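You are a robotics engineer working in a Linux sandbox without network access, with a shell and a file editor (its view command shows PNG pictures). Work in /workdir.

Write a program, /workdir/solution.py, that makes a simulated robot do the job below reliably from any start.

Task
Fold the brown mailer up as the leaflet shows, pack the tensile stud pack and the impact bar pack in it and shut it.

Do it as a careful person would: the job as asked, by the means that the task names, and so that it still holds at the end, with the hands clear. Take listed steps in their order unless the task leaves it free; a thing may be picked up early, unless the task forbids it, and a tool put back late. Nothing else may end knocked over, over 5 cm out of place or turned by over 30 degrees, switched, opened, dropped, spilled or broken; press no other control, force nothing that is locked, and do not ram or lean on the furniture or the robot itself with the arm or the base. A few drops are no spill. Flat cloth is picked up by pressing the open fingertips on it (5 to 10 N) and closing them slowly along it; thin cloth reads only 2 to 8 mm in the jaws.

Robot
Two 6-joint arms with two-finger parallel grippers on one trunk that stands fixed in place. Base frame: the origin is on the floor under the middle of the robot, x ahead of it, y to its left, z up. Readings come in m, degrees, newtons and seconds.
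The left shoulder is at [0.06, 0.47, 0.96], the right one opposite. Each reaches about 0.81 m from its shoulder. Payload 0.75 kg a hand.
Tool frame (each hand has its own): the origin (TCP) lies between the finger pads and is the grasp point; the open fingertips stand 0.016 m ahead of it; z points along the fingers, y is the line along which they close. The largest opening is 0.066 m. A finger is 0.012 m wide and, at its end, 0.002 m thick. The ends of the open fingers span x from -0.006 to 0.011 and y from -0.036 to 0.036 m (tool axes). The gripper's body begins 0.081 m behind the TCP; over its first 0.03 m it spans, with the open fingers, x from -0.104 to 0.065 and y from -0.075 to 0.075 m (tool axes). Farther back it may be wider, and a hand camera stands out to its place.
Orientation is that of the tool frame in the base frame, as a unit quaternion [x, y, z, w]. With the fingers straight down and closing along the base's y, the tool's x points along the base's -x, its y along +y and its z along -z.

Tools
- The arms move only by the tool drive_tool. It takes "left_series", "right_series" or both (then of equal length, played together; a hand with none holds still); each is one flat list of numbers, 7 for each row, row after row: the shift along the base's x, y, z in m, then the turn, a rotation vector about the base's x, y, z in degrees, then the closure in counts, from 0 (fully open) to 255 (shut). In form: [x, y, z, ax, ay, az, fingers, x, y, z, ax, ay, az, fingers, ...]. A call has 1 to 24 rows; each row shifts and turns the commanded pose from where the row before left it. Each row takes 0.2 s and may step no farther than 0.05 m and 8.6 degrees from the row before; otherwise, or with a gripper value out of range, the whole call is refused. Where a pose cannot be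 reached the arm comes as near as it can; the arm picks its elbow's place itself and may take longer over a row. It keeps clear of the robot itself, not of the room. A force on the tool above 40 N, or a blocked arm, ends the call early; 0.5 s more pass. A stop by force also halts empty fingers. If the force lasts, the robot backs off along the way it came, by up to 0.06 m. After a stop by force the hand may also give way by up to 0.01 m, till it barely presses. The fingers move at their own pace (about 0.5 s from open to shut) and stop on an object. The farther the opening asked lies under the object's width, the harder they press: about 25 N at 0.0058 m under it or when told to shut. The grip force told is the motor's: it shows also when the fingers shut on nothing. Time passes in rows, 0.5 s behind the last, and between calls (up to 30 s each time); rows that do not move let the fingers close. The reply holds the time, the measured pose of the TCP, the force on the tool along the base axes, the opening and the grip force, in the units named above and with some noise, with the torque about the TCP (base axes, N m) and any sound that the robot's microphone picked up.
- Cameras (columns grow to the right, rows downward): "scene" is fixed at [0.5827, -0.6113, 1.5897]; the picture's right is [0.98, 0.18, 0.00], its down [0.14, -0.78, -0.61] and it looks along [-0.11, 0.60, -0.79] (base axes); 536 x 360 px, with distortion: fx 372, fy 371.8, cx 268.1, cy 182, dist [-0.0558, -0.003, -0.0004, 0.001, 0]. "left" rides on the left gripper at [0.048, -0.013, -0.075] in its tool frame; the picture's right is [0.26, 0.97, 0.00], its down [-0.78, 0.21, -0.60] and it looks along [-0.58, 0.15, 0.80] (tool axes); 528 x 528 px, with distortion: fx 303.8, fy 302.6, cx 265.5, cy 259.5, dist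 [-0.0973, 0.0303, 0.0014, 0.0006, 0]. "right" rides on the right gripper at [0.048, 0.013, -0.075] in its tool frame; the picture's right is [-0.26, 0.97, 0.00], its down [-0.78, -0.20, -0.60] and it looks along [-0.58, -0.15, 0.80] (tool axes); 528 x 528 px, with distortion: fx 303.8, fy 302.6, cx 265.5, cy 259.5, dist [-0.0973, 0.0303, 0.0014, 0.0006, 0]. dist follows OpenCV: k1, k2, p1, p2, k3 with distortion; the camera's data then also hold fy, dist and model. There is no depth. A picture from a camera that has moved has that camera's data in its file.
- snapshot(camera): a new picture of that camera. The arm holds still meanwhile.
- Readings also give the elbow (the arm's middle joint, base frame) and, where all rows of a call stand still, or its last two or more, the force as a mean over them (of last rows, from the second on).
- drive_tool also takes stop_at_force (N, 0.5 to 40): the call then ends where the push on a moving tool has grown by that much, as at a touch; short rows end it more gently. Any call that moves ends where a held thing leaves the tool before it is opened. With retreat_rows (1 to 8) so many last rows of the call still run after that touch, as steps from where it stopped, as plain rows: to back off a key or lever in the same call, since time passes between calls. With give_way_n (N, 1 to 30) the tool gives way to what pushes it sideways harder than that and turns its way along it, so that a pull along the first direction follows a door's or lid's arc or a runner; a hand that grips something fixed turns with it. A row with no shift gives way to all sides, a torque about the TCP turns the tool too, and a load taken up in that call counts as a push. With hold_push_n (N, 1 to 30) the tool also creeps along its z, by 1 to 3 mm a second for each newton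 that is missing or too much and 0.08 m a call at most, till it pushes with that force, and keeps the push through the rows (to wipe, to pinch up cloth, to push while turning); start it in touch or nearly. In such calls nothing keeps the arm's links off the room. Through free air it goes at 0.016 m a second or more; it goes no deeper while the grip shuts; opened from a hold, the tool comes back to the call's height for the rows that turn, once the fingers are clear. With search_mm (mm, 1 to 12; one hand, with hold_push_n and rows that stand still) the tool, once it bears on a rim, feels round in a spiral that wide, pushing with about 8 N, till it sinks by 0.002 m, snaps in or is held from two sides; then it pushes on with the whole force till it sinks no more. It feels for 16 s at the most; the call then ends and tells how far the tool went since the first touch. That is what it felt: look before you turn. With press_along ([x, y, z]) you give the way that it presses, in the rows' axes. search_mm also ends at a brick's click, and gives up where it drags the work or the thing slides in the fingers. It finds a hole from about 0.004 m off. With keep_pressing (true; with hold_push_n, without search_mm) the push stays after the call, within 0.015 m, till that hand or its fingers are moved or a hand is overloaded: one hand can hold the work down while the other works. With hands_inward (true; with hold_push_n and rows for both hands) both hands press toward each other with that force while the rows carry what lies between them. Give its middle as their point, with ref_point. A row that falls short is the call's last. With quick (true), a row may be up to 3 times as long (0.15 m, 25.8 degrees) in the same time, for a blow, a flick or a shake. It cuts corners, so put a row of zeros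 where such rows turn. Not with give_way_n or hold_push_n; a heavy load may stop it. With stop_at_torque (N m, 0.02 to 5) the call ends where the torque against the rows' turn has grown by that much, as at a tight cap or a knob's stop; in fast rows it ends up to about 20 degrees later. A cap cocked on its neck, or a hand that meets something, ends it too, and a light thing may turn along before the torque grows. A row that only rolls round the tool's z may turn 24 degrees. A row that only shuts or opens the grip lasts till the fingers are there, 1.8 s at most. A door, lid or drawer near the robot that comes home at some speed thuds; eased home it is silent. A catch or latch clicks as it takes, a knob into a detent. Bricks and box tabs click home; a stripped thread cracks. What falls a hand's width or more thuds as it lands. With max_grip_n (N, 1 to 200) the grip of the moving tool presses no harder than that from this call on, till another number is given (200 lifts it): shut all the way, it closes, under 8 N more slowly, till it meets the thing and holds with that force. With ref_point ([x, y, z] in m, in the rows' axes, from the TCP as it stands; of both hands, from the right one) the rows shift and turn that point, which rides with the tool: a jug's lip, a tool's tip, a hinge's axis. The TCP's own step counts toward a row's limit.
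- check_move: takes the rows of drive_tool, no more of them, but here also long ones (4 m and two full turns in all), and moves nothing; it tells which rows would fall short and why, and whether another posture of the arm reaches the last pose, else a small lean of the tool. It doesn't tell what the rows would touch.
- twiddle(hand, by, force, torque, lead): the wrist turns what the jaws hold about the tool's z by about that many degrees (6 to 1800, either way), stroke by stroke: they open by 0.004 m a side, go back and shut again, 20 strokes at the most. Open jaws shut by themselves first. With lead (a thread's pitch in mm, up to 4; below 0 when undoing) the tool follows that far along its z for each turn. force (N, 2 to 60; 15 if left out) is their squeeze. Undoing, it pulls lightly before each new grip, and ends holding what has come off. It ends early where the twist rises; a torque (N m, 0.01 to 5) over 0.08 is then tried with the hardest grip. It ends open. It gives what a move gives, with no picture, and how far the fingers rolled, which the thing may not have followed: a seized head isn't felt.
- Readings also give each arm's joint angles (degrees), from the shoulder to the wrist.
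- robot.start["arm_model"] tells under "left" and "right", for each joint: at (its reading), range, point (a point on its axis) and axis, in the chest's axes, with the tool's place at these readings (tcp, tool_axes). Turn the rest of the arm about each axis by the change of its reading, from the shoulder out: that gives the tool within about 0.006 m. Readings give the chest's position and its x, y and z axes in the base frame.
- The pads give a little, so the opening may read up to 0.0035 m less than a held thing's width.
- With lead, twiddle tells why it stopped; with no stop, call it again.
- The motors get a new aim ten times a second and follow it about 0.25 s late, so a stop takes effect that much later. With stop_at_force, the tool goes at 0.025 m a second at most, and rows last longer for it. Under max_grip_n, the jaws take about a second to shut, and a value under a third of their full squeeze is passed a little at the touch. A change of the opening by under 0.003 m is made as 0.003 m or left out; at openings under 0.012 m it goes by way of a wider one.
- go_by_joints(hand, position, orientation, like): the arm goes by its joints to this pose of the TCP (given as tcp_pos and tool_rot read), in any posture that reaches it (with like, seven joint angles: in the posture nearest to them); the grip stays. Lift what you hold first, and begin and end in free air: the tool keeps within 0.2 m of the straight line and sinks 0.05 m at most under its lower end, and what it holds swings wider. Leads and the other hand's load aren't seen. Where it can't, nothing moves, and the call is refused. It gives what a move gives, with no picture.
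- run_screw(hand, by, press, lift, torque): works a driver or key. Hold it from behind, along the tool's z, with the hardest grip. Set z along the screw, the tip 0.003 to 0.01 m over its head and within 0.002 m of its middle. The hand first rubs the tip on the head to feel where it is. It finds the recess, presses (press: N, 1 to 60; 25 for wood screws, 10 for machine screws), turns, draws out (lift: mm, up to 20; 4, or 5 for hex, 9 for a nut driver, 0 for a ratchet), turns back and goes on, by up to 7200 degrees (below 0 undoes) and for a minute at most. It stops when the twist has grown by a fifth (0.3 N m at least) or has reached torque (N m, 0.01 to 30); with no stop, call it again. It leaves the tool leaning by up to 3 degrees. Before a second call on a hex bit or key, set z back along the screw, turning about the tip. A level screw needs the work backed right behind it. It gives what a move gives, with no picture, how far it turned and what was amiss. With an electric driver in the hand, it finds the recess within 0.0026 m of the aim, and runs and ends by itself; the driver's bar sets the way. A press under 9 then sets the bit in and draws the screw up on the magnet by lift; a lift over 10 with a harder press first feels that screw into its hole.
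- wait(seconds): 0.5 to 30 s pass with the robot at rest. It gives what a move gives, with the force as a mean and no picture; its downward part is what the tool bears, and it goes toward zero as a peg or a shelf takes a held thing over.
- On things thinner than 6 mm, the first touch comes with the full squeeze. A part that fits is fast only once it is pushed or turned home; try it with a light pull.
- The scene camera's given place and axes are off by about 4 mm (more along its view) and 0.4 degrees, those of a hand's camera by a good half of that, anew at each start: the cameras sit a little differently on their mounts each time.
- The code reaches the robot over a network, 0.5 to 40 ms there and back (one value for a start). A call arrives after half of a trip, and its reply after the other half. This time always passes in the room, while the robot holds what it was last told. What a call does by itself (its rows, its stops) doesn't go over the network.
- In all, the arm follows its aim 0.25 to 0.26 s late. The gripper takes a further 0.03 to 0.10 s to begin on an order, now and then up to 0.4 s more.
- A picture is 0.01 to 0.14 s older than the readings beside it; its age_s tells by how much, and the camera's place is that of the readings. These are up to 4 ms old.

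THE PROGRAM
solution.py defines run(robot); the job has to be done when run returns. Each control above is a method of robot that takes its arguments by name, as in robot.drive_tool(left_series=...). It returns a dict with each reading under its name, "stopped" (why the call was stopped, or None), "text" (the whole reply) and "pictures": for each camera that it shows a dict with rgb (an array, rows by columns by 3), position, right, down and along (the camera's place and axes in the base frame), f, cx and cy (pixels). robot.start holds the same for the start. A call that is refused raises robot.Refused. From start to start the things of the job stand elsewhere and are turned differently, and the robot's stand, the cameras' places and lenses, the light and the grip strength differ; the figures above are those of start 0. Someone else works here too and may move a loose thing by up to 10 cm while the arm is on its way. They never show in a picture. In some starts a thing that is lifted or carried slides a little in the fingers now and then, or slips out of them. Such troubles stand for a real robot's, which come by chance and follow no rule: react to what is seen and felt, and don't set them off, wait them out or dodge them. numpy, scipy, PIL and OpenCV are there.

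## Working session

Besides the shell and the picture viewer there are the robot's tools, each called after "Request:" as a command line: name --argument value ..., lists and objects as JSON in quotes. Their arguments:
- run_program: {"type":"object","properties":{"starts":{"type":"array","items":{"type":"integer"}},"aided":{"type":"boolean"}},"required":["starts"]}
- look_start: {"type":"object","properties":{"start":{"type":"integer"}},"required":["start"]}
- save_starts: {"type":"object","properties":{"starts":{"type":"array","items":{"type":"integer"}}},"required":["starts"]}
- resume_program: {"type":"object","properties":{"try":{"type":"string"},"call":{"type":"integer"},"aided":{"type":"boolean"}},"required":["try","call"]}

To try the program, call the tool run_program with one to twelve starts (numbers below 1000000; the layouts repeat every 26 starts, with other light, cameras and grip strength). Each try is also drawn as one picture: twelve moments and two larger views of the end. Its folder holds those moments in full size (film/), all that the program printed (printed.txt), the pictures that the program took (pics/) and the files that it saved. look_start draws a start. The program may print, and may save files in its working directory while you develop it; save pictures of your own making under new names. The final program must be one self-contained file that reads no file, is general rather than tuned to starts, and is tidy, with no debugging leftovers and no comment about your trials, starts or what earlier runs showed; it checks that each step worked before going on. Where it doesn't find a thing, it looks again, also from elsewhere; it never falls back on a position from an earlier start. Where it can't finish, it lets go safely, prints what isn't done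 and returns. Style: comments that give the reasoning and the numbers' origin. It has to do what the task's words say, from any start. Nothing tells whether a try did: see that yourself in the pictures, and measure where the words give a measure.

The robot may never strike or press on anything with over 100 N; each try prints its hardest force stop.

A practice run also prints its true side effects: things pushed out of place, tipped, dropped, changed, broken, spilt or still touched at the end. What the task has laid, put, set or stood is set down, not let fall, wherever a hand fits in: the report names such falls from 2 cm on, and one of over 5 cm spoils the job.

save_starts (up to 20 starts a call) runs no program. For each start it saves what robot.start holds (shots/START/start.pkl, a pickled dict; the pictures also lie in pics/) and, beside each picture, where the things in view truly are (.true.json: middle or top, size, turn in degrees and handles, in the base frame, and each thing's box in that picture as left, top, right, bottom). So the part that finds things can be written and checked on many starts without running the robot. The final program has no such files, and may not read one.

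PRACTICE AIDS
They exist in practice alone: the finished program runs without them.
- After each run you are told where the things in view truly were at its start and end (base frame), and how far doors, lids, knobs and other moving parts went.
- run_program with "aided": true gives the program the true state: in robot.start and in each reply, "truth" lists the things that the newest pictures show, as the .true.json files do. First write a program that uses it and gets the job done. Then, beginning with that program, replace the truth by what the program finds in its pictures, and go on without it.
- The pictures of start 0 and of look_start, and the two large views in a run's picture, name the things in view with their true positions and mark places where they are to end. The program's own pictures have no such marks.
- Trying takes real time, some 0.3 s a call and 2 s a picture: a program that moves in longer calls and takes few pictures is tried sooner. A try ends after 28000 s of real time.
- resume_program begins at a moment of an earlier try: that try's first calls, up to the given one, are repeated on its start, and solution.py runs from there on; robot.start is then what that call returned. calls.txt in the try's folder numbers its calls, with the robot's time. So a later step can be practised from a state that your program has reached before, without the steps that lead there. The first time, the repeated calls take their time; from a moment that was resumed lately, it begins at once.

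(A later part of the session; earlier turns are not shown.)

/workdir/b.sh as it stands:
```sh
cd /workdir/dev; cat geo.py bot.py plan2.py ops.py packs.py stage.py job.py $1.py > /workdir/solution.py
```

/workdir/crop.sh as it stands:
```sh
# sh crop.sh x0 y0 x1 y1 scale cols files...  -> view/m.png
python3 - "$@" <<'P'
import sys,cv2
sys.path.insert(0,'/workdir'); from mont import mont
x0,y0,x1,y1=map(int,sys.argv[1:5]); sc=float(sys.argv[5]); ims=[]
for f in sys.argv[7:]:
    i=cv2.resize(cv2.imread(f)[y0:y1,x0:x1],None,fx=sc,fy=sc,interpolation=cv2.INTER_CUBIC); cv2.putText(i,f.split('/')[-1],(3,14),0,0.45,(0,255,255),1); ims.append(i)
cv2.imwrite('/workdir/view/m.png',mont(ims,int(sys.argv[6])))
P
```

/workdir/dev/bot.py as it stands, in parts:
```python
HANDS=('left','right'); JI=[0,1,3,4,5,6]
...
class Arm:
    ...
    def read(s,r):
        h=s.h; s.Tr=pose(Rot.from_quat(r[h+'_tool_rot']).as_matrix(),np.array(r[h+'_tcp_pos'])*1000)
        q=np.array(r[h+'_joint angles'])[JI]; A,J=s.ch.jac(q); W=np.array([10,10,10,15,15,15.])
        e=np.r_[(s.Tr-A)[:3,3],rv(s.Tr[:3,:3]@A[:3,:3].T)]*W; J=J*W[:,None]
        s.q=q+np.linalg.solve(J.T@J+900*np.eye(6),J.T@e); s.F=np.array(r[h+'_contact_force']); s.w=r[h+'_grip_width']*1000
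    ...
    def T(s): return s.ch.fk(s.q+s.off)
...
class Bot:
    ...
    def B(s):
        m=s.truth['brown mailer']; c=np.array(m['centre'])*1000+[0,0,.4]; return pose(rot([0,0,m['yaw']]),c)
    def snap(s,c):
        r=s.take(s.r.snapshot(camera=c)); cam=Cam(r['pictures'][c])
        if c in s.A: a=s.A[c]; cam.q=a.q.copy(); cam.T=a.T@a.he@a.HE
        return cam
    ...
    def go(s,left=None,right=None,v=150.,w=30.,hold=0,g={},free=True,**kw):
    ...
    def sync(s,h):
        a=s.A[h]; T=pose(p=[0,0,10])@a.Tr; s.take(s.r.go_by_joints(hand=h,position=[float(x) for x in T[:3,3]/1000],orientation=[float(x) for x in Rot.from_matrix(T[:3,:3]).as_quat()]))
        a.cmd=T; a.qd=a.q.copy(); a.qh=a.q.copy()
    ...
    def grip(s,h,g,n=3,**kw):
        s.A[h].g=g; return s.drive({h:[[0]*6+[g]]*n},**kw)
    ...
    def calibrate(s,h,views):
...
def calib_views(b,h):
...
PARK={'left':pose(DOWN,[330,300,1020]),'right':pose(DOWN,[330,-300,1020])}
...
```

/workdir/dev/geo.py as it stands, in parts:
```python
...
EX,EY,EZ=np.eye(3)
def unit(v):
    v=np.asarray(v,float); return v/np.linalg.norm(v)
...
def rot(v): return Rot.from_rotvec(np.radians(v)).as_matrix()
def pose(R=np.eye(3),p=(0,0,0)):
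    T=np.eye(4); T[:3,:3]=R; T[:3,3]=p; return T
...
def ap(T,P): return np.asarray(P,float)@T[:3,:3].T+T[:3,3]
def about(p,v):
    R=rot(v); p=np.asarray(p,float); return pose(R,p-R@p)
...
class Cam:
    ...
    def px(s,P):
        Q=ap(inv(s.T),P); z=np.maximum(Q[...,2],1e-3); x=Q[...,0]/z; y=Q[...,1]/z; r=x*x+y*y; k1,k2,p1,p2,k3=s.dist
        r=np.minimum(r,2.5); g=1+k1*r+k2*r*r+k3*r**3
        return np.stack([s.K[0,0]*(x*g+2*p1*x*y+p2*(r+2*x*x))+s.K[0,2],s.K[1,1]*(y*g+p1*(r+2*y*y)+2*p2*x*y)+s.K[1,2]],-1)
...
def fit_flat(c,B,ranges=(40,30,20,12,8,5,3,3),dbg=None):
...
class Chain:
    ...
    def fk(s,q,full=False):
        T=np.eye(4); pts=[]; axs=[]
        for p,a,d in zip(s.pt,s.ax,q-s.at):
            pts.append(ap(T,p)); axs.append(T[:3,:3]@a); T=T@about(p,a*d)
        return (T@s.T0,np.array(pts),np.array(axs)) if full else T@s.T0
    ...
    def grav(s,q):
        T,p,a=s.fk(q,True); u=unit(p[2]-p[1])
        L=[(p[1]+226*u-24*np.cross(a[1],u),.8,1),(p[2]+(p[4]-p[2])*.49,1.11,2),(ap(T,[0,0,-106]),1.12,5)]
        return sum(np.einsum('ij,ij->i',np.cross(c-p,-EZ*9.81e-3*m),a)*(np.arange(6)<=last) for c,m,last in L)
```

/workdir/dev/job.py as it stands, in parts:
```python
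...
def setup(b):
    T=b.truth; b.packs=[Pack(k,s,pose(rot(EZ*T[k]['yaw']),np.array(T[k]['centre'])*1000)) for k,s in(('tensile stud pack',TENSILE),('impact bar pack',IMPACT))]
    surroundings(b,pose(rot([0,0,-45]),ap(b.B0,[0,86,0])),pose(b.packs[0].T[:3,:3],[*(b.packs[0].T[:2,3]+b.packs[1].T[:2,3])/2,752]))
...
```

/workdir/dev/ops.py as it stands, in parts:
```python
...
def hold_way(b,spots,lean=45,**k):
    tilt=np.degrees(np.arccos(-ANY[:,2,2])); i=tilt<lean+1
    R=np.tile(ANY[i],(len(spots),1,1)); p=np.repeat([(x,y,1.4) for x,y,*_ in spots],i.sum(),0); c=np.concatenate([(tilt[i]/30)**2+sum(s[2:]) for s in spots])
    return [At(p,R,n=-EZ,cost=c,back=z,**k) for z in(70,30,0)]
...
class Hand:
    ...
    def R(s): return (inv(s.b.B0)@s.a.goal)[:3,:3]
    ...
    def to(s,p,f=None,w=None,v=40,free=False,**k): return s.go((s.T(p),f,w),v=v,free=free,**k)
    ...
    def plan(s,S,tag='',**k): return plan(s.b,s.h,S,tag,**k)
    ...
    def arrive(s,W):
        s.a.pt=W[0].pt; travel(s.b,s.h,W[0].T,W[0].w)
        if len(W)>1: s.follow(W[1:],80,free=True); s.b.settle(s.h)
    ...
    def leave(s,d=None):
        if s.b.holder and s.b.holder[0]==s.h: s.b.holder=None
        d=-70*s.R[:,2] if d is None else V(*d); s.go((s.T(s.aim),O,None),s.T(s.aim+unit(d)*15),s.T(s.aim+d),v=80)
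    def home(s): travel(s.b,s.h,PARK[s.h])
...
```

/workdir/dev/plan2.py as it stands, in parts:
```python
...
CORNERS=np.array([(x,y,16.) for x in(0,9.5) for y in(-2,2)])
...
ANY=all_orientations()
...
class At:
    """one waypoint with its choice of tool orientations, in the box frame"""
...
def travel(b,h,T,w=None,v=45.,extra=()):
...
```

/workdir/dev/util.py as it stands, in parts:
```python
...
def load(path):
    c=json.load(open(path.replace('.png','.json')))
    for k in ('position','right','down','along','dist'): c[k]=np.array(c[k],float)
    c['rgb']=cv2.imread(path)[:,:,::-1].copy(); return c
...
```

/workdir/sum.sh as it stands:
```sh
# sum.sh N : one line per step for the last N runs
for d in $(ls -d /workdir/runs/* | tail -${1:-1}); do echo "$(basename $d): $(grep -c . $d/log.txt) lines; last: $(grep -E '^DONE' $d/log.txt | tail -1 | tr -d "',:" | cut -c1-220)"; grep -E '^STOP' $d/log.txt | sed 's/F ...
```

View /workdir/view/m.png

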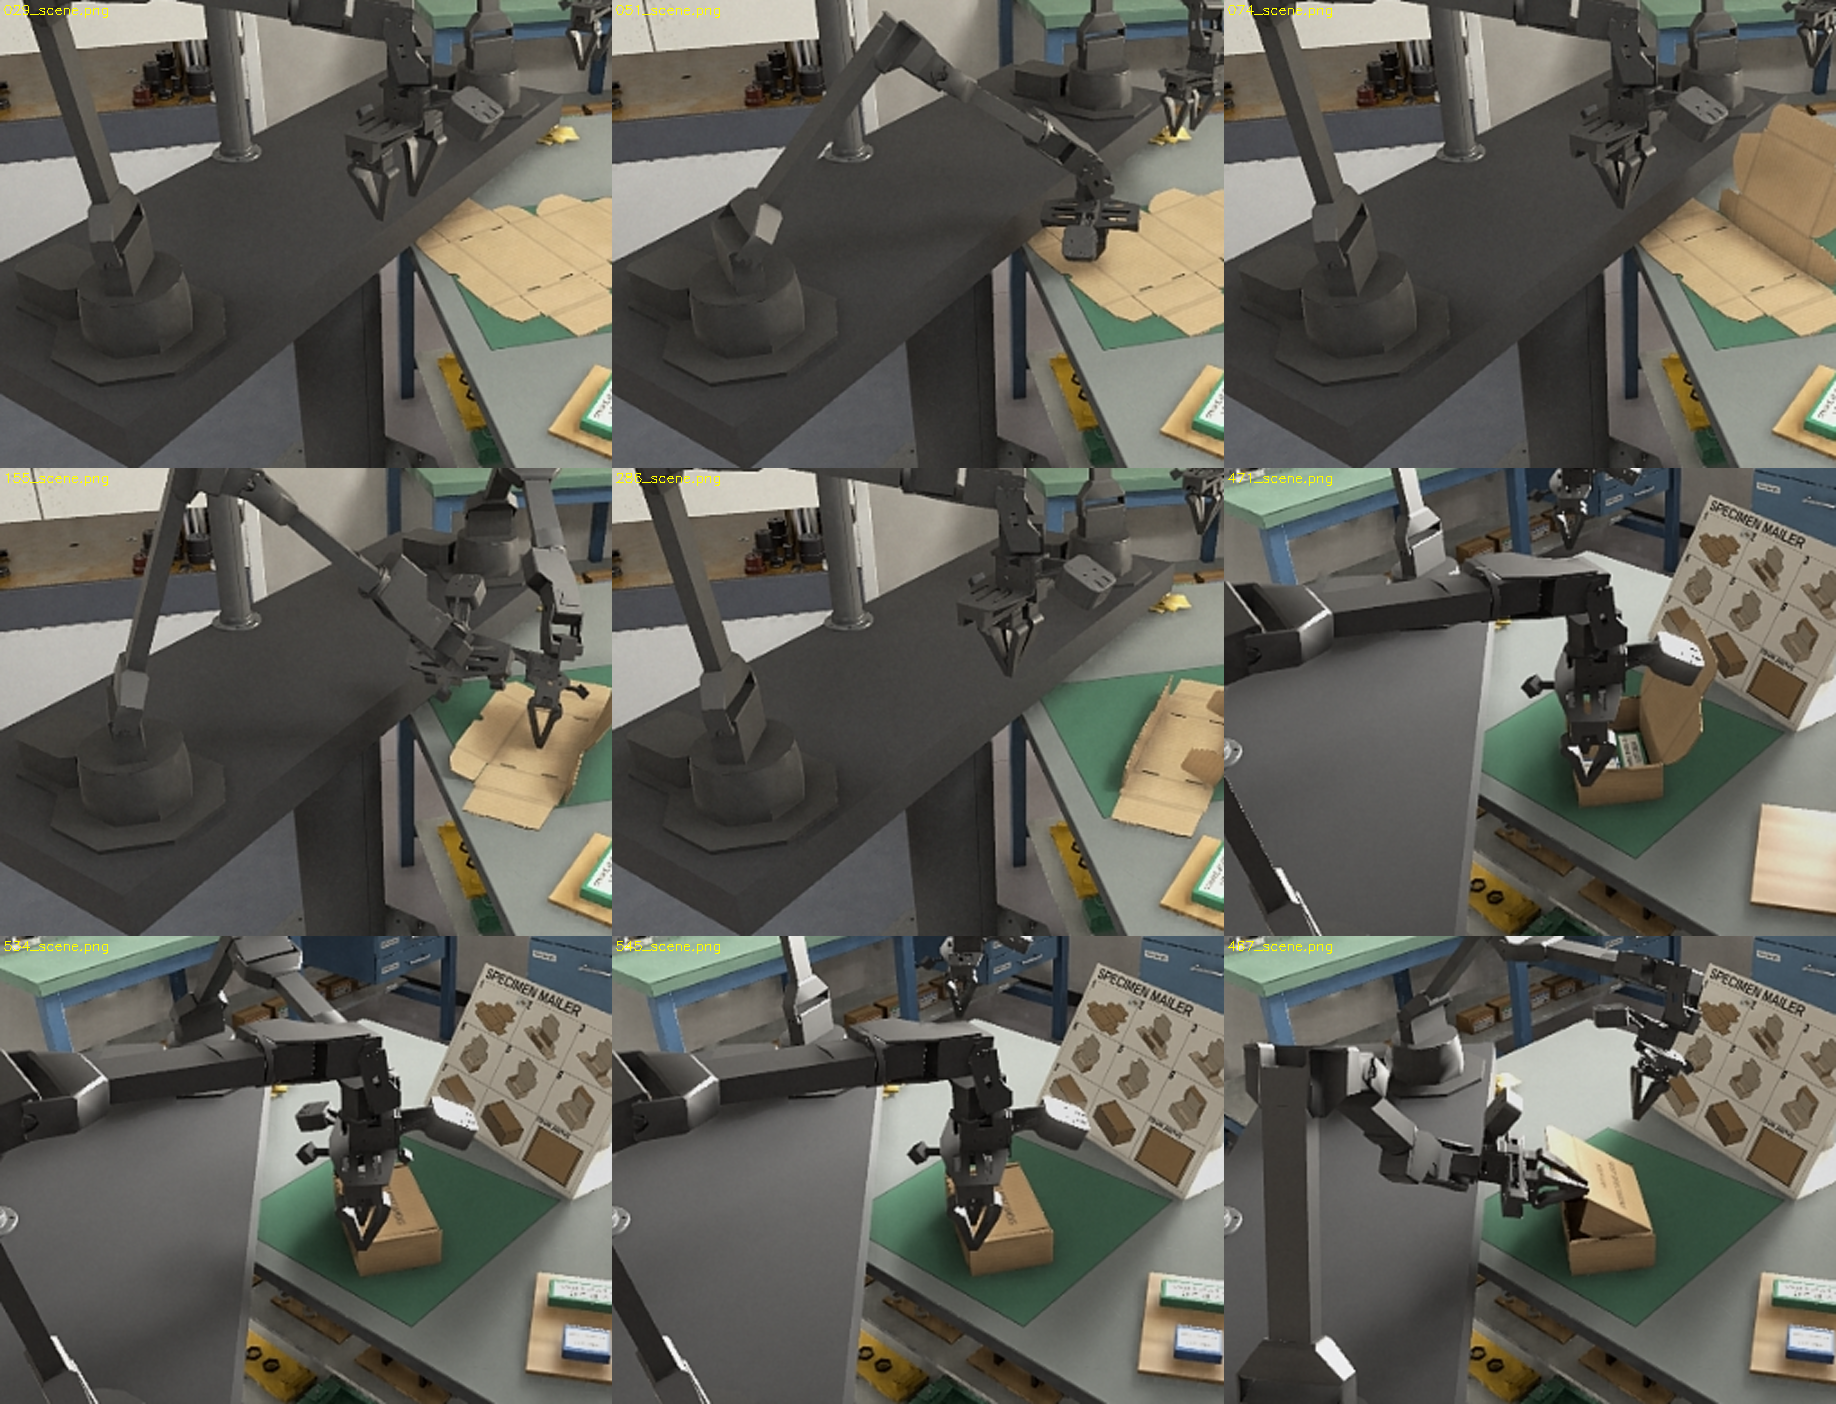

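```bash
cd /workdir; p=runs/079_start8/pics; sh crop.sh 0 0 528 528 1 3 $p/006_left.png $p/020_right.png $(ls runs/079_start19/pics/*left.png | sed -n 3p) runs/077_start4/pics/546_left.png runs/078_start4/pics/428_right.png runs/078_start4/pics/455_right.png
```

```text
(no output)
```

View /workdir/view/m.png

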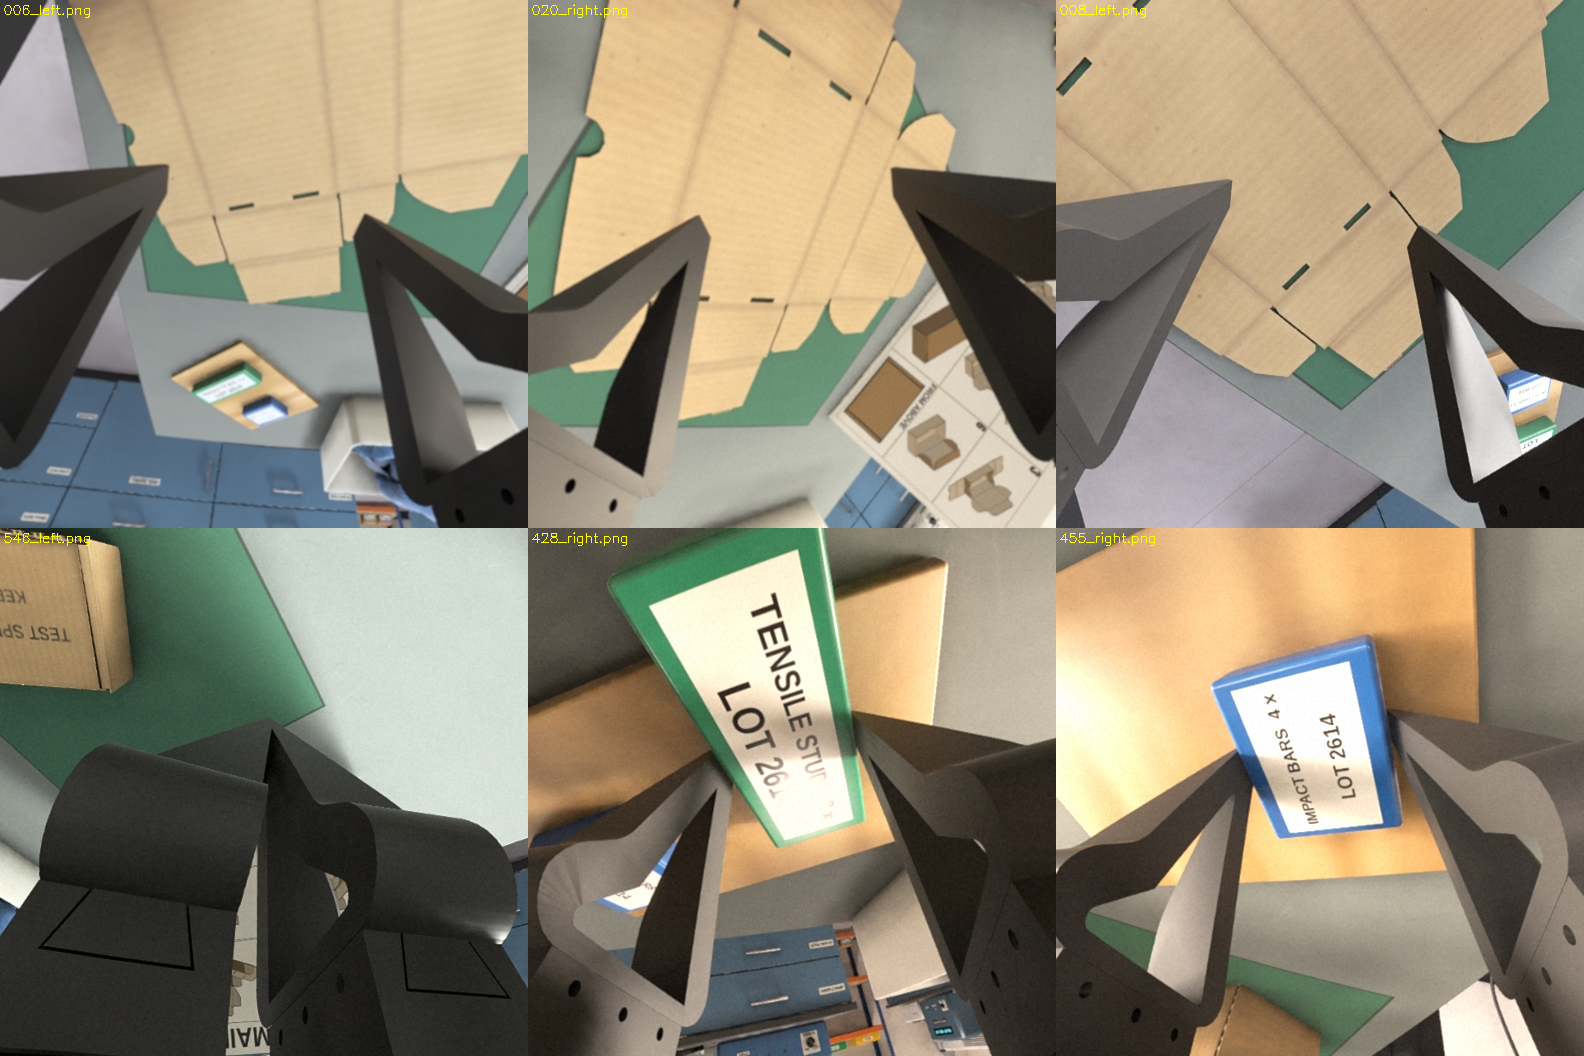

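```bash
cd /workdir; cat > dev/e48.py <<'E'
def main(robot):
    b=Bot(robot); b.B0=b.B(); setup(b); b.sync('left'); b.sync('right'); b.go(**PARK); rng=np.random.default_rng(1); D=[]; C=[]
    for h in HANDS:
        b.calibrate(h,calib_views(b,h)[:2]); s=Hand(b,h); a=s.a
        for k in range(18):
            d=rng.choice([190,240,300]); ray=ap(a.HE,unit([0,-.3,1])*d); tg=(rng.uniform(-50,50)+(-40 if h=='left' else 40),rng.uniform(-20,110),0)
            U=ANY[ANY[:,2,2]<-.57]; want=U[rng.integers(len(U))]; cost=np.degrees(np.arccos(np.clip((np.einsum('nij,ij->n',U,want)-1)/2,-1,1)))/12
            S=At(tg,U,66,ray,cost=cost); S.cost=S.cost+100*(S.T[:,2,3]<50)
            W=s.plan([S],same=True,strict=False); travel(b,h,W[0].T,66); b.grip(h,0,3); c=b.snap(h); D.append((h,vars(c),a.s.copy(),a.w))
        for k in range(7):
            U=hold_way(b,[(rng.uniform(-40,40),rng.uniform(-30,30))],lean=50); want=U[0].R[rng.integers(len(U[0].R))]
            for u in U: u.cost=np.degrees(np.arccos(np.clip((np.einsum('nij,ij->n',u.R,want)-1)/2,-1,1)))/30
            W=s.plan(U,same=True,strict=False); s.arrive(W[:2]); p=W[-1].p; s.to(p+EZ*8,free=True,v=60); s.to(p,v=15); Q=[]
            for f in(4,9,18): s.to(s.p*[0,0,1]+p*[1,1,0] if f>4 else p,f=-EZ*f,hold=2); Q.append(a.q.copy())
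            C.append((h,Q)); s.leave((0,0,50))
        s.home()
    pickle.dump((D,C,b.B0,robot.start['arm_model'],{h:b.A[h].HE for h in HANDS},b.B()),open('data.pkl','wb'))
E
sh b.sh e48
```

```text
(no output)
```

Request:
run_program --starts '[19,14]' --aided true

```text
start 19: the program ran to its end; ended at 564 s after 294 calls; force stops 0; side effects: none; picture: runs/081_start19/film.png
truly, at the start (base frame, m): brown mailer middle [0.299, 0.062, 0.741], turned -43.0 degrees; tensile stud pack middle [0.626, -0.254, 0.756], turned -167.0 degrees; brown mailer inside top [0.302, 0.065, 0.743], turned -43.0 degrees; impact bar pack middle [0.604, -0.16, 0.756], turned -167.0 degrees; brown mailer back wall middle [0.361, 0.129, 0.741], turned to -0.0 degrees (shut 90.0, open 0.0); brown mailer right back ear middle [0.45, 0.045, 0.741], turned to 0.0 degrees (shut 90.0, open 0.0); brown mailer right outer wall middle [0.393, -0.025, 0.741], turned to 0.0 degrees (shut 90.0, open 0.0); brown mailer lid middle [0.422, 0.194, 0.741], turned to -0.0 degrees (shut 90.0, open 0.0); brown mailer front wall middle [0.238, -0.005, 0.741], turned to 0.0 degrees (shut 90.0, open 0.0); brown mailer left back ear middle [0.271, 0.211, 0.741], turned to 0.0 degrees (shut 90.0, open 0.0); brown mailer left outer wall middle [0.206, 0.149, 0.741], turned to 0.0 degrees (shut 90.0, open 0.0); brown mailer right wall top middle [0.417, -0.047, 0.741], turned to 0.0 degrees (shut 90.0, open 0.0); brown mailer right lid wing middle [0.503, 0.121, 0.741], turned to 0.0 degrees (shut 90.0, open 0.0); brown mailer right front ear middle [0.328, -0.087, 0.741], turned to -0.0 degrees (shut 90.0, open 0.0); brown mailer left wall top middle [0.182, 0.171, 0.741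], turned to 0.0 degrees (shut 90.0, open 0.0); brown mailer right inner wall middle [0.441, -0.069, 0.741], turned to 0.0 degrees (shut 90.0, open 0.0)
truly, at the end (base frame, m): brown mailer middle [0.297, 0.064, 0.742], turned -43.0 degrees; tensile stud pack middle [0.626, -0.254, 0.756], turned -167.0 degrees; brown mailer inside top [0.3, 0.067, 0.743], turned -43.0 degrees; impact bar pack middle [0.604, -0.16, 0.756], turned -167.0 degrees; brown mailer left lid wing middle [0.342, 0.271, 0.742], turned to 0.0 degrees (shut 90.0, open 0.0); brown mailer left back ear middle [0.269, 0.213, 0.742], turned to 0.0 degrees (shut 90.0, open 0.0); brown mailer lid middle [0.42, 0.196, 0.742], turned to 0.0 degrees (shut 90.0, open 0.0); brown mailer tuck flap middle [0.479, 0.258, 0.741], turned to -0.0 degrees (shut 90.0, open 0.0); brown mailer back wall middle [0.359, 0.13, 0.742], turned to -0.0 degrees (shut 90.0, open 0.0); brown mailer left outer wall middle [0.204, 0.152, 0.742], turned to 0.0 degrees (shut 90.0, open 0.0); brown mailer left wall top middle [0.18, 0.174, 0.742], turned to -0.0 degrees (shut 90.0, open 0.0); brown mailer left inner wall middle [0.156, 0.196, 0.742], turned to -0.0 degrees (shut 90.0, open 0.0); brown mailer right front ear middle [0.325, -0.085, 0.742], turned to 0.0 degrees (shut 90.0, open 0.0); brown mailer right lid wing middle [0.501, 0.122, 0.742], turned to 0.0 degrees (shut 90.0, open 0.0); brown mailer right inner wall middle [0.438, -0.068, 0.742], turned to -0.0 degrees (shut 90.0, open 0.0); brown mailer right wall top middle [0.414, -0.046, 0.742], turned to -0.0 degrees (shut 90.0, open 0.0)
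truly, parts that move: brown mailer back wall turns from 90 (shut) to 0 (open) degrees: -0 at the start, -0 to -0 on the way, -0 at the end; brown mailer right back ear turns from 90 (shut) to 0 (open) degrees: 0 at the start, 0 to 0 on the way, 0 at the end; brown mailer right outer wall turns from 90 (shut) to 0 (open) degrees: 0 at the start, 0 to 0 on the way, 0 at the end; brown mailer lid turns from 90 (shut) to 0 (open) degrees: -0 at the start, -0 to -0 on the way, 0 at the end; brown mailer front wall turns from 90 (shut) to 0 (open) degrees: 0 at the start, 0 to 0 on the way, 0 at the end; brown mailer left back ear turns from 90 (shut) to 0 (open) degrees: 0 at the start, 0 to 0 on the way, 0 at the end; brown mailer left outer wall turns from 90 (shut) to 0 (open) degrees: 0 at the start, 0 to 0 on the way, 0 at the end; brown mailer right wall top turns from 90 (shut) to 0 (open) degrees: 0 at the start, 0 to 0 on the way, -0 at the end

start 14: the program ran to its end; ended at 567 s after 291 calls; force stops 0; side effects: none; picture: runs/081_start14/film.png
truly, at the start (base frame, m): brown mailer middle [0.352, 0.089, 0.741], turned -40.0 degrees; tensile stud pack middle [0.612, -0.082, 0.756], turned 30.0 degrees; brown mailer inside top [0.355, 0.092, 0.743], turned -40.0 degrees; impact bar pack middle [0.661, -0.165, 0.756], turned 30.0 degrees; brown mailer left outer wall middle [0.254, 0.171, 0.741], turned to 0.0 degrees (shut 90.0, open 0.0); brown mailer left back ear middle [0.315, 0.236, 0.741], turned to 0.0 degrees (shut 90.0, open 0.0); brown mailer left wall top middle [0.228, 0.192, 0.741], turned to 0.0 degrees (shut 90.0, open 0.0); brown mailer back wall middle [0.41, 0.159, 0.741], turned to -0.0 degrees (shut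 90.0, open 0.0); brown mailer left inner wall middle [0.203, 0.212, 0.741], turned to 0.0 degrees (shut 90.0, open 0.0); brown mailer left front ear middle [0.201, 0.098, 0.741], turned to -0.0 degrees (shut 90.0, open 0.0); brown mailer left lid wing middle [0.384, 0.298, 0.741], turned to 0.0 degrees (shut 90.0, open 0.0); brown mailer front wall middle [0.294, 0.019, 0.741], turned to 0.0 degrees (shut 90.0, open 0.0); brown mailer lid middle [0.467, 0.228, 0.741], turned to -0.0 degrees (shut 90.0, open 0.0); brown mailer right back ear middle [0.503, 0.08, 0.741], turned to 0.0 degrees (shut 90.0, open 0.0); brown mailer right outer wall middle [0.451, 0.007, 0.741], turned to 0.0 degrees (shut 90.0, open 0.0); brown mailer tuck flap middle [0.522, 0.294, 0.741], turned to -0.0 degrees (shut 90.0, open 0.0)
truly, at the end (base frame, m): brown mailer middle [0.35, 0.086, 0.741], turned -40.0 degrees; tensile stud pack middle [0.612, -0.082, 0.756], turned 30.0 degrees; brown mailer inside top [0.353, 0.089, 0.743], turned -40.0 degrees; impact bar pack middle [0.661, -0.165, 0.756], turned 30.0 degrees; brown mailer left lid wing middle [0.383, 0.295, 0.742], turned to 0.0 degrees (shut 90.0, open 0.0); brown mailer left back ear middle [0.314, 0.233, 0.742], turned to 0.0 degrees (shut 90.0, open 0.0); brown mailer left wall top middle [0.227, 0.189, 0.742], turned to -0.0 degrees (shut 90.0, open 0.0); brown mailer left outer wall middle [0.252, 0.168, 0.742], turned to 0.0 degrees (shut 90.0, open 0.0); brown mailer lid middle [0.466, 0.225, 0.741], turned to -0.0 degrees (shut 90.0, open 0.0); brown mailer left inner wall middle [0.202, 0.21, 0.742], turned to -0.0 degrees (shut 90.0, open 0.0); brown mailer back wall middle [0.409, 0.156, 0.742], turned to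 0.0 degrees (shut 90.0, open 0.0); brown mailer tuck flap middle [0.521, 0.291, 0.741], turned to 0.0 degrees (shut 90.0, open 0.0); brown mailer right front ear middle [0.387, -0.061, 0.742], turned to 0.0 degrees (shut 90.0, open 0.0); brown mailer left front ear middle [0.199, 0.096, 0.742], turned to 0.0 degrees (shut 90.0, open 0.0); brown mailer right lid wing middle [0.55, 0.156, 0.742], turned to 0.0 degrees (shut 90.0, open 0.0); mailer leaflet middle [0.632, 0.461, 0.873], turned -48.0 degrees
truly, parts that move: brown mailer left outer wall turns from 90 (shut) to 0 (open) degrees: 0 at the start, 0 to 0 on the way, 0 at the end; brown mailer left back ear turns from 90 (shut) to 0 (open) degrees: 0 at the start, 0 to 0 on the way, 0 at the end; brown mailer left wall top turns from 90 (shut) to 0 (open) degrees: 0 at the start, 0 to 0 on the way, -0 at the end; brown mailer back wall turns from 90 (shut) to 0 (open) degrees: -0 at the start, -0 to -0 on the way, 0 at the end; brown mailer left inner wall turns from 90 (shut) to 0 (open) degrees: 0 at the start, 0 to 0 on the way, -0 at the end; brown mailer left front ear turns from 90 (shut) to 0 (open) degrees: -0 at the start, -0 to -0 on the way, 0 at the end; brown mailer left lid wing turns from 90 (shut) to 0 (open) degrees: 0 at the start, 0 to 0 on the way, 0 at the end; brown mailer front wall turns from 90 (shut) to 0 (open) degrees: 0 at the start, 0 to 0 on the way, 0 at the end
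```

```bash
cd /workdir; sh sum.sh 2; ls runs/081*/data.pkl
```

```text
081_start14: 25 lines; last: 
081_start19: 18 lines; last: 
runs/081_start14/data.pkl
runs/081_start19/data.pkl
```

```bash
cd /workdir; cat > dev/cal3.py <<'E'
exec(open('/workdir/dev/off.py').read())
out={}
for run in('081_start19','081_start14'):
    D,C,B,AM,HE,B1=pickle.load(open(f'/workdir/runs/{run}/data.pkl','rb'))
    for h in HANDS:
        ch=Chain(AM[h]); Vs=[]
        for hh,v,sg,w in D:
            if hh!=h: continue
            c=Cam.__new__(Cam); vars(c).update(v); c.T0=c.T.copy(); n,e,(P,ng,tg,ee,_)=fit_flat(c,B); k=abs(ee)<1.2
            if n>50 and e<.45: c.rgb=None; Vs.append((c,P[k],ng[k],tg[k],sg,ee[k].std()))
        out[run,h]=(ch,Vs,[Q for hh,Q in C if hh==h],B,HE[h]); print(run,h,len(Vs),'own rms',np.mean([v[5] for v in Vs]).round(2))
def solve(key,use,views=None):
    ch,Vs,C,B,HE=out[key]; G=[ch.grav(v[0].q) for v in Vs]; idx=range(len(Vs)) if views is None else views
    def tool(x,q,g,sg=0):
        T,p,a=ch.fk(q+x[:6]+x[15:21]*g+x[21:27]*np.tanh(g/.05),True); T=T.copy()
        T[:3,3]+=x[27]*unit(p[2]-p[1])+x[28]*unit(p[4]-p[2])+EZ*x[29]; return T
    def res(x,idx=idx,prior=True):
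        o=[]; M=about(B[:3,3],EZ*x[14])@pose(p=[x[12],x[13],0])
        for i in idx:
            c,P,n,t,sg,_=Vs[i]; c.T=tool(x,c.q,G[i],sg)@pose(rot(x[9:12]),x[6:9])@HE; o.append(np.einsum('ij,ij->i',c.px(ap(M,P))-t,n))
        if not prior: return o
        return np.r_[np.concatenate(o)/4,x/np.r_[1,1,1,3,3,3,2.5,2.5,2.5,.25,.25,.25,3,3,.5,use]]
    x=least_squares(res,np.zeros(30)).x; e=res(x,range(len(Vs)),False)
    z=np.array([[(ap(tool(x,q,ch.grav(q)),CORNERS)[:,2].min()-742.8) for q in Q] for Q in C]); return x,np.concatenate(e).std(),z
E_=1e-4
for name,use in dict(M0=[E_]*15,comp=[E_,.3,.3,2,2,E_]+[E_]*9,play=[E_]*6+[E_,E_,E_,1,1,1]+[E_]*3,both=[E_,.3,.3,2,2,5]+[E_,E_,E_,1,1,1]+[E_]*3,all=[E_,.3,.3,2,2,5]+[E_,E_,E_,1,1,1]+[3,3,3]).items():
    print(name)
    for key in out:
        x,r,z=solve(key,use); print('  rms %.2f'%r,'off',x[:6].round(1),'he',x[6:9].round(1),'x',x[15:][np.array(use)>.01],'z4',z[:,0].mean().round(1),z[:,0].std().round(1),'z18',z[:,2].mean().round(1),z[:,2].std().round(1))
E
python dev/cal3.py
```

```text
081_start19 left 18 own rms 0.37
081_start19 right 18 own rms 0.35
081_start14 left 18 own rms 0.35
081_start14 right 18 own rms 0.36
M0
  rms 0.64 off [-0.6 -0.1 -0.3  2.4  0.4  2.5] he [ 4.9 -1.2 -2.4] x [] z4 -0.1 0.3 z18 -0.1 0.4
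  rms 0.62 off [-0.3 -0.  -0.4  1.8 -1.1 -4.4] he [ 0.1 -0.9  2. ] x [] z4 -1.0 0.4 z18 -1.2 0.4
  rms 0.55 off [-0.1 -0.   0.   0.1  0.9  2.5] he [ 3.5 -0.7  0.4] x [] z4 0.2 0.5 z18 -0.0 0.5
  rms 0.57 off [-0.6 -0.1  0.4  0.7  1.  -1.5] he [ 0.  -1.2 -0. ] x [] z4 0.8 0.7 z18 0.4 0.8
comp
  rms 0.61 off [-0.6 -0.  -0.2  2.4  0.4  2.5] he [ 4.9 -1.3 -2.3] x [-0.01 -0.01  0.05 -0.14] z4 -0.0 0.4 z18 -0.0 0.4
  rms 0.61 off [-0.3 -0.2 -0.2  1.8 -1.  -4.5] he [-0.  -1.   1.6] x [ 0.02 -0.05 -0.08 -0.06] z4 -1.7 0.4 z18 -1.8 0.4
  rms 0.54 off [-0.1  0.   0.1  0.1  0.9  2.5] he [ 3.5 -0.8  0.5] x [-0.   -0.03 -0.02 -0.02] z4 0.1 0.5 z18 -0.1 0.5
  rms 0.56 off [-0.6 -0.3  0.6  0.7  1.  -1.5] he [ 0.  -1.2 -0.3] x [ 0.02 -0.06 -0.09  0.04] z4 0.2 0.7 z18 -0.2 0.8
play
  rms 0.63 off [-0.6 -0.1 -0.2  2.4  0.4  2.5] he [ 4.9 -1.2 -2.3] x [ 0.02 -0.01 -0.01] z4 -0.0 0.4 z18 0.0 0.4
  rms 0.62 off [-0.3 -0.  -0.4  1.8 -1.1 -4.4] he [ 0.1 -0.9  2. ] x [ 0.01 -0.01  0.02] z4 -1.0 0.4 z18 -1.1 0.4
  rms 0.55 off [-0.1 -0.   0.   0.1  0.9  2.5] he [ 3.5 -0.7  0.5] x [0.01 0.   0.02] z4 0.2 0.5 z18 -0.0 0.5
  rms 0.57 off [-0.6 -0.1  0.4  0.7  1.  -1.5] he [ 0.  -1.2 -0.2] x [-0.03 -0.   -0.06] z4 0.6 0.7 z18 0.2 0.8
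both
  rms 0.60 off [-0.6 -0.  -0.2  2.4  0.3  2.5] he [ 4.9 -1.3 -2.3] x [-0.01 -0.01  0.03 -0.3  -0.01 -0.01  0.06 -0.01] z4 -0.2 0.3 z18 -0.2 0.4
  rms 0.60 off [-0.3 -0.3 -0.1  1.8 -1.  -4.4] he [-0.  -0.9  1.6] x [ 0.03 -0.09 -0.15 -0.2   0.01  0.03  0.05  0.  ] z4 -1.8 0.4 z18 -2.0 0.4
  rms 0.54 off [-0.1  0.   0.1  0.1  0.9  2.5] he [ 3.4 -0.8  0.5] x [ 0.   -0.03 -0.05 -0.11  0.04  0.    0.05  0.03] z4 0.1 0.5 z18 -0.2 0.5
  rms 0.56 off [-0.6 -0.3  0.6  0.7  1.  -1.5] he [ 0.  -1.2 -0.4] x [ 0.02 -0.06 -0.07  0.02 -0.06 -0.01  0.01 -0.05] z4 0.2 0.7 z18 -0.2 0.8
all
  rms 0.59 off [-0.6  0.  -0.2  2.4  0.3  2.5] he [ 4.9 -1.3 -2.8] x [-0.02 -0.   -0.01 -0.38 -0.   -0.01  0.03 -0.    0.44 -0.64 -1.64] z4 -0.4 0.3 z18 -0.4 0.4
  rms 0.60 off [-0.3 -0.1 -0.1  1.8 -1.  -4.4] he [ 0.  -0.9  0.9] x [ 0.02 -0.11 -0.18 -0.22  0.01  0.04  0.06  0.01 -0.47 -1.23 -0.8 ] z4 -2.3 0.4 z18 -2.4 0.4
  rms 0.53 off [-0.1 -0.2  0.2  0.1  0.9  2.5] he [ 3.4 -0.8  0.6] x [ 0.01 -0.02 -0.06 -0.15  0.04  0.    0.04  0.03  0.25  0.36 -0.62] z4 0.0 0.5 z18 -0.2 0.5
  rms 0.55 off [-0.6 -0.3  0.7  0.7  1.  -1.5] he [ 0.  -1.2 -0.8] x [ 0.02 -0.07 -0.08  0.02 -0.06 -0.01  0.   -0.05 -0.11 -0.6  -0.77] z4 -0.1 0.7 z18 -0.5 0.8
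```

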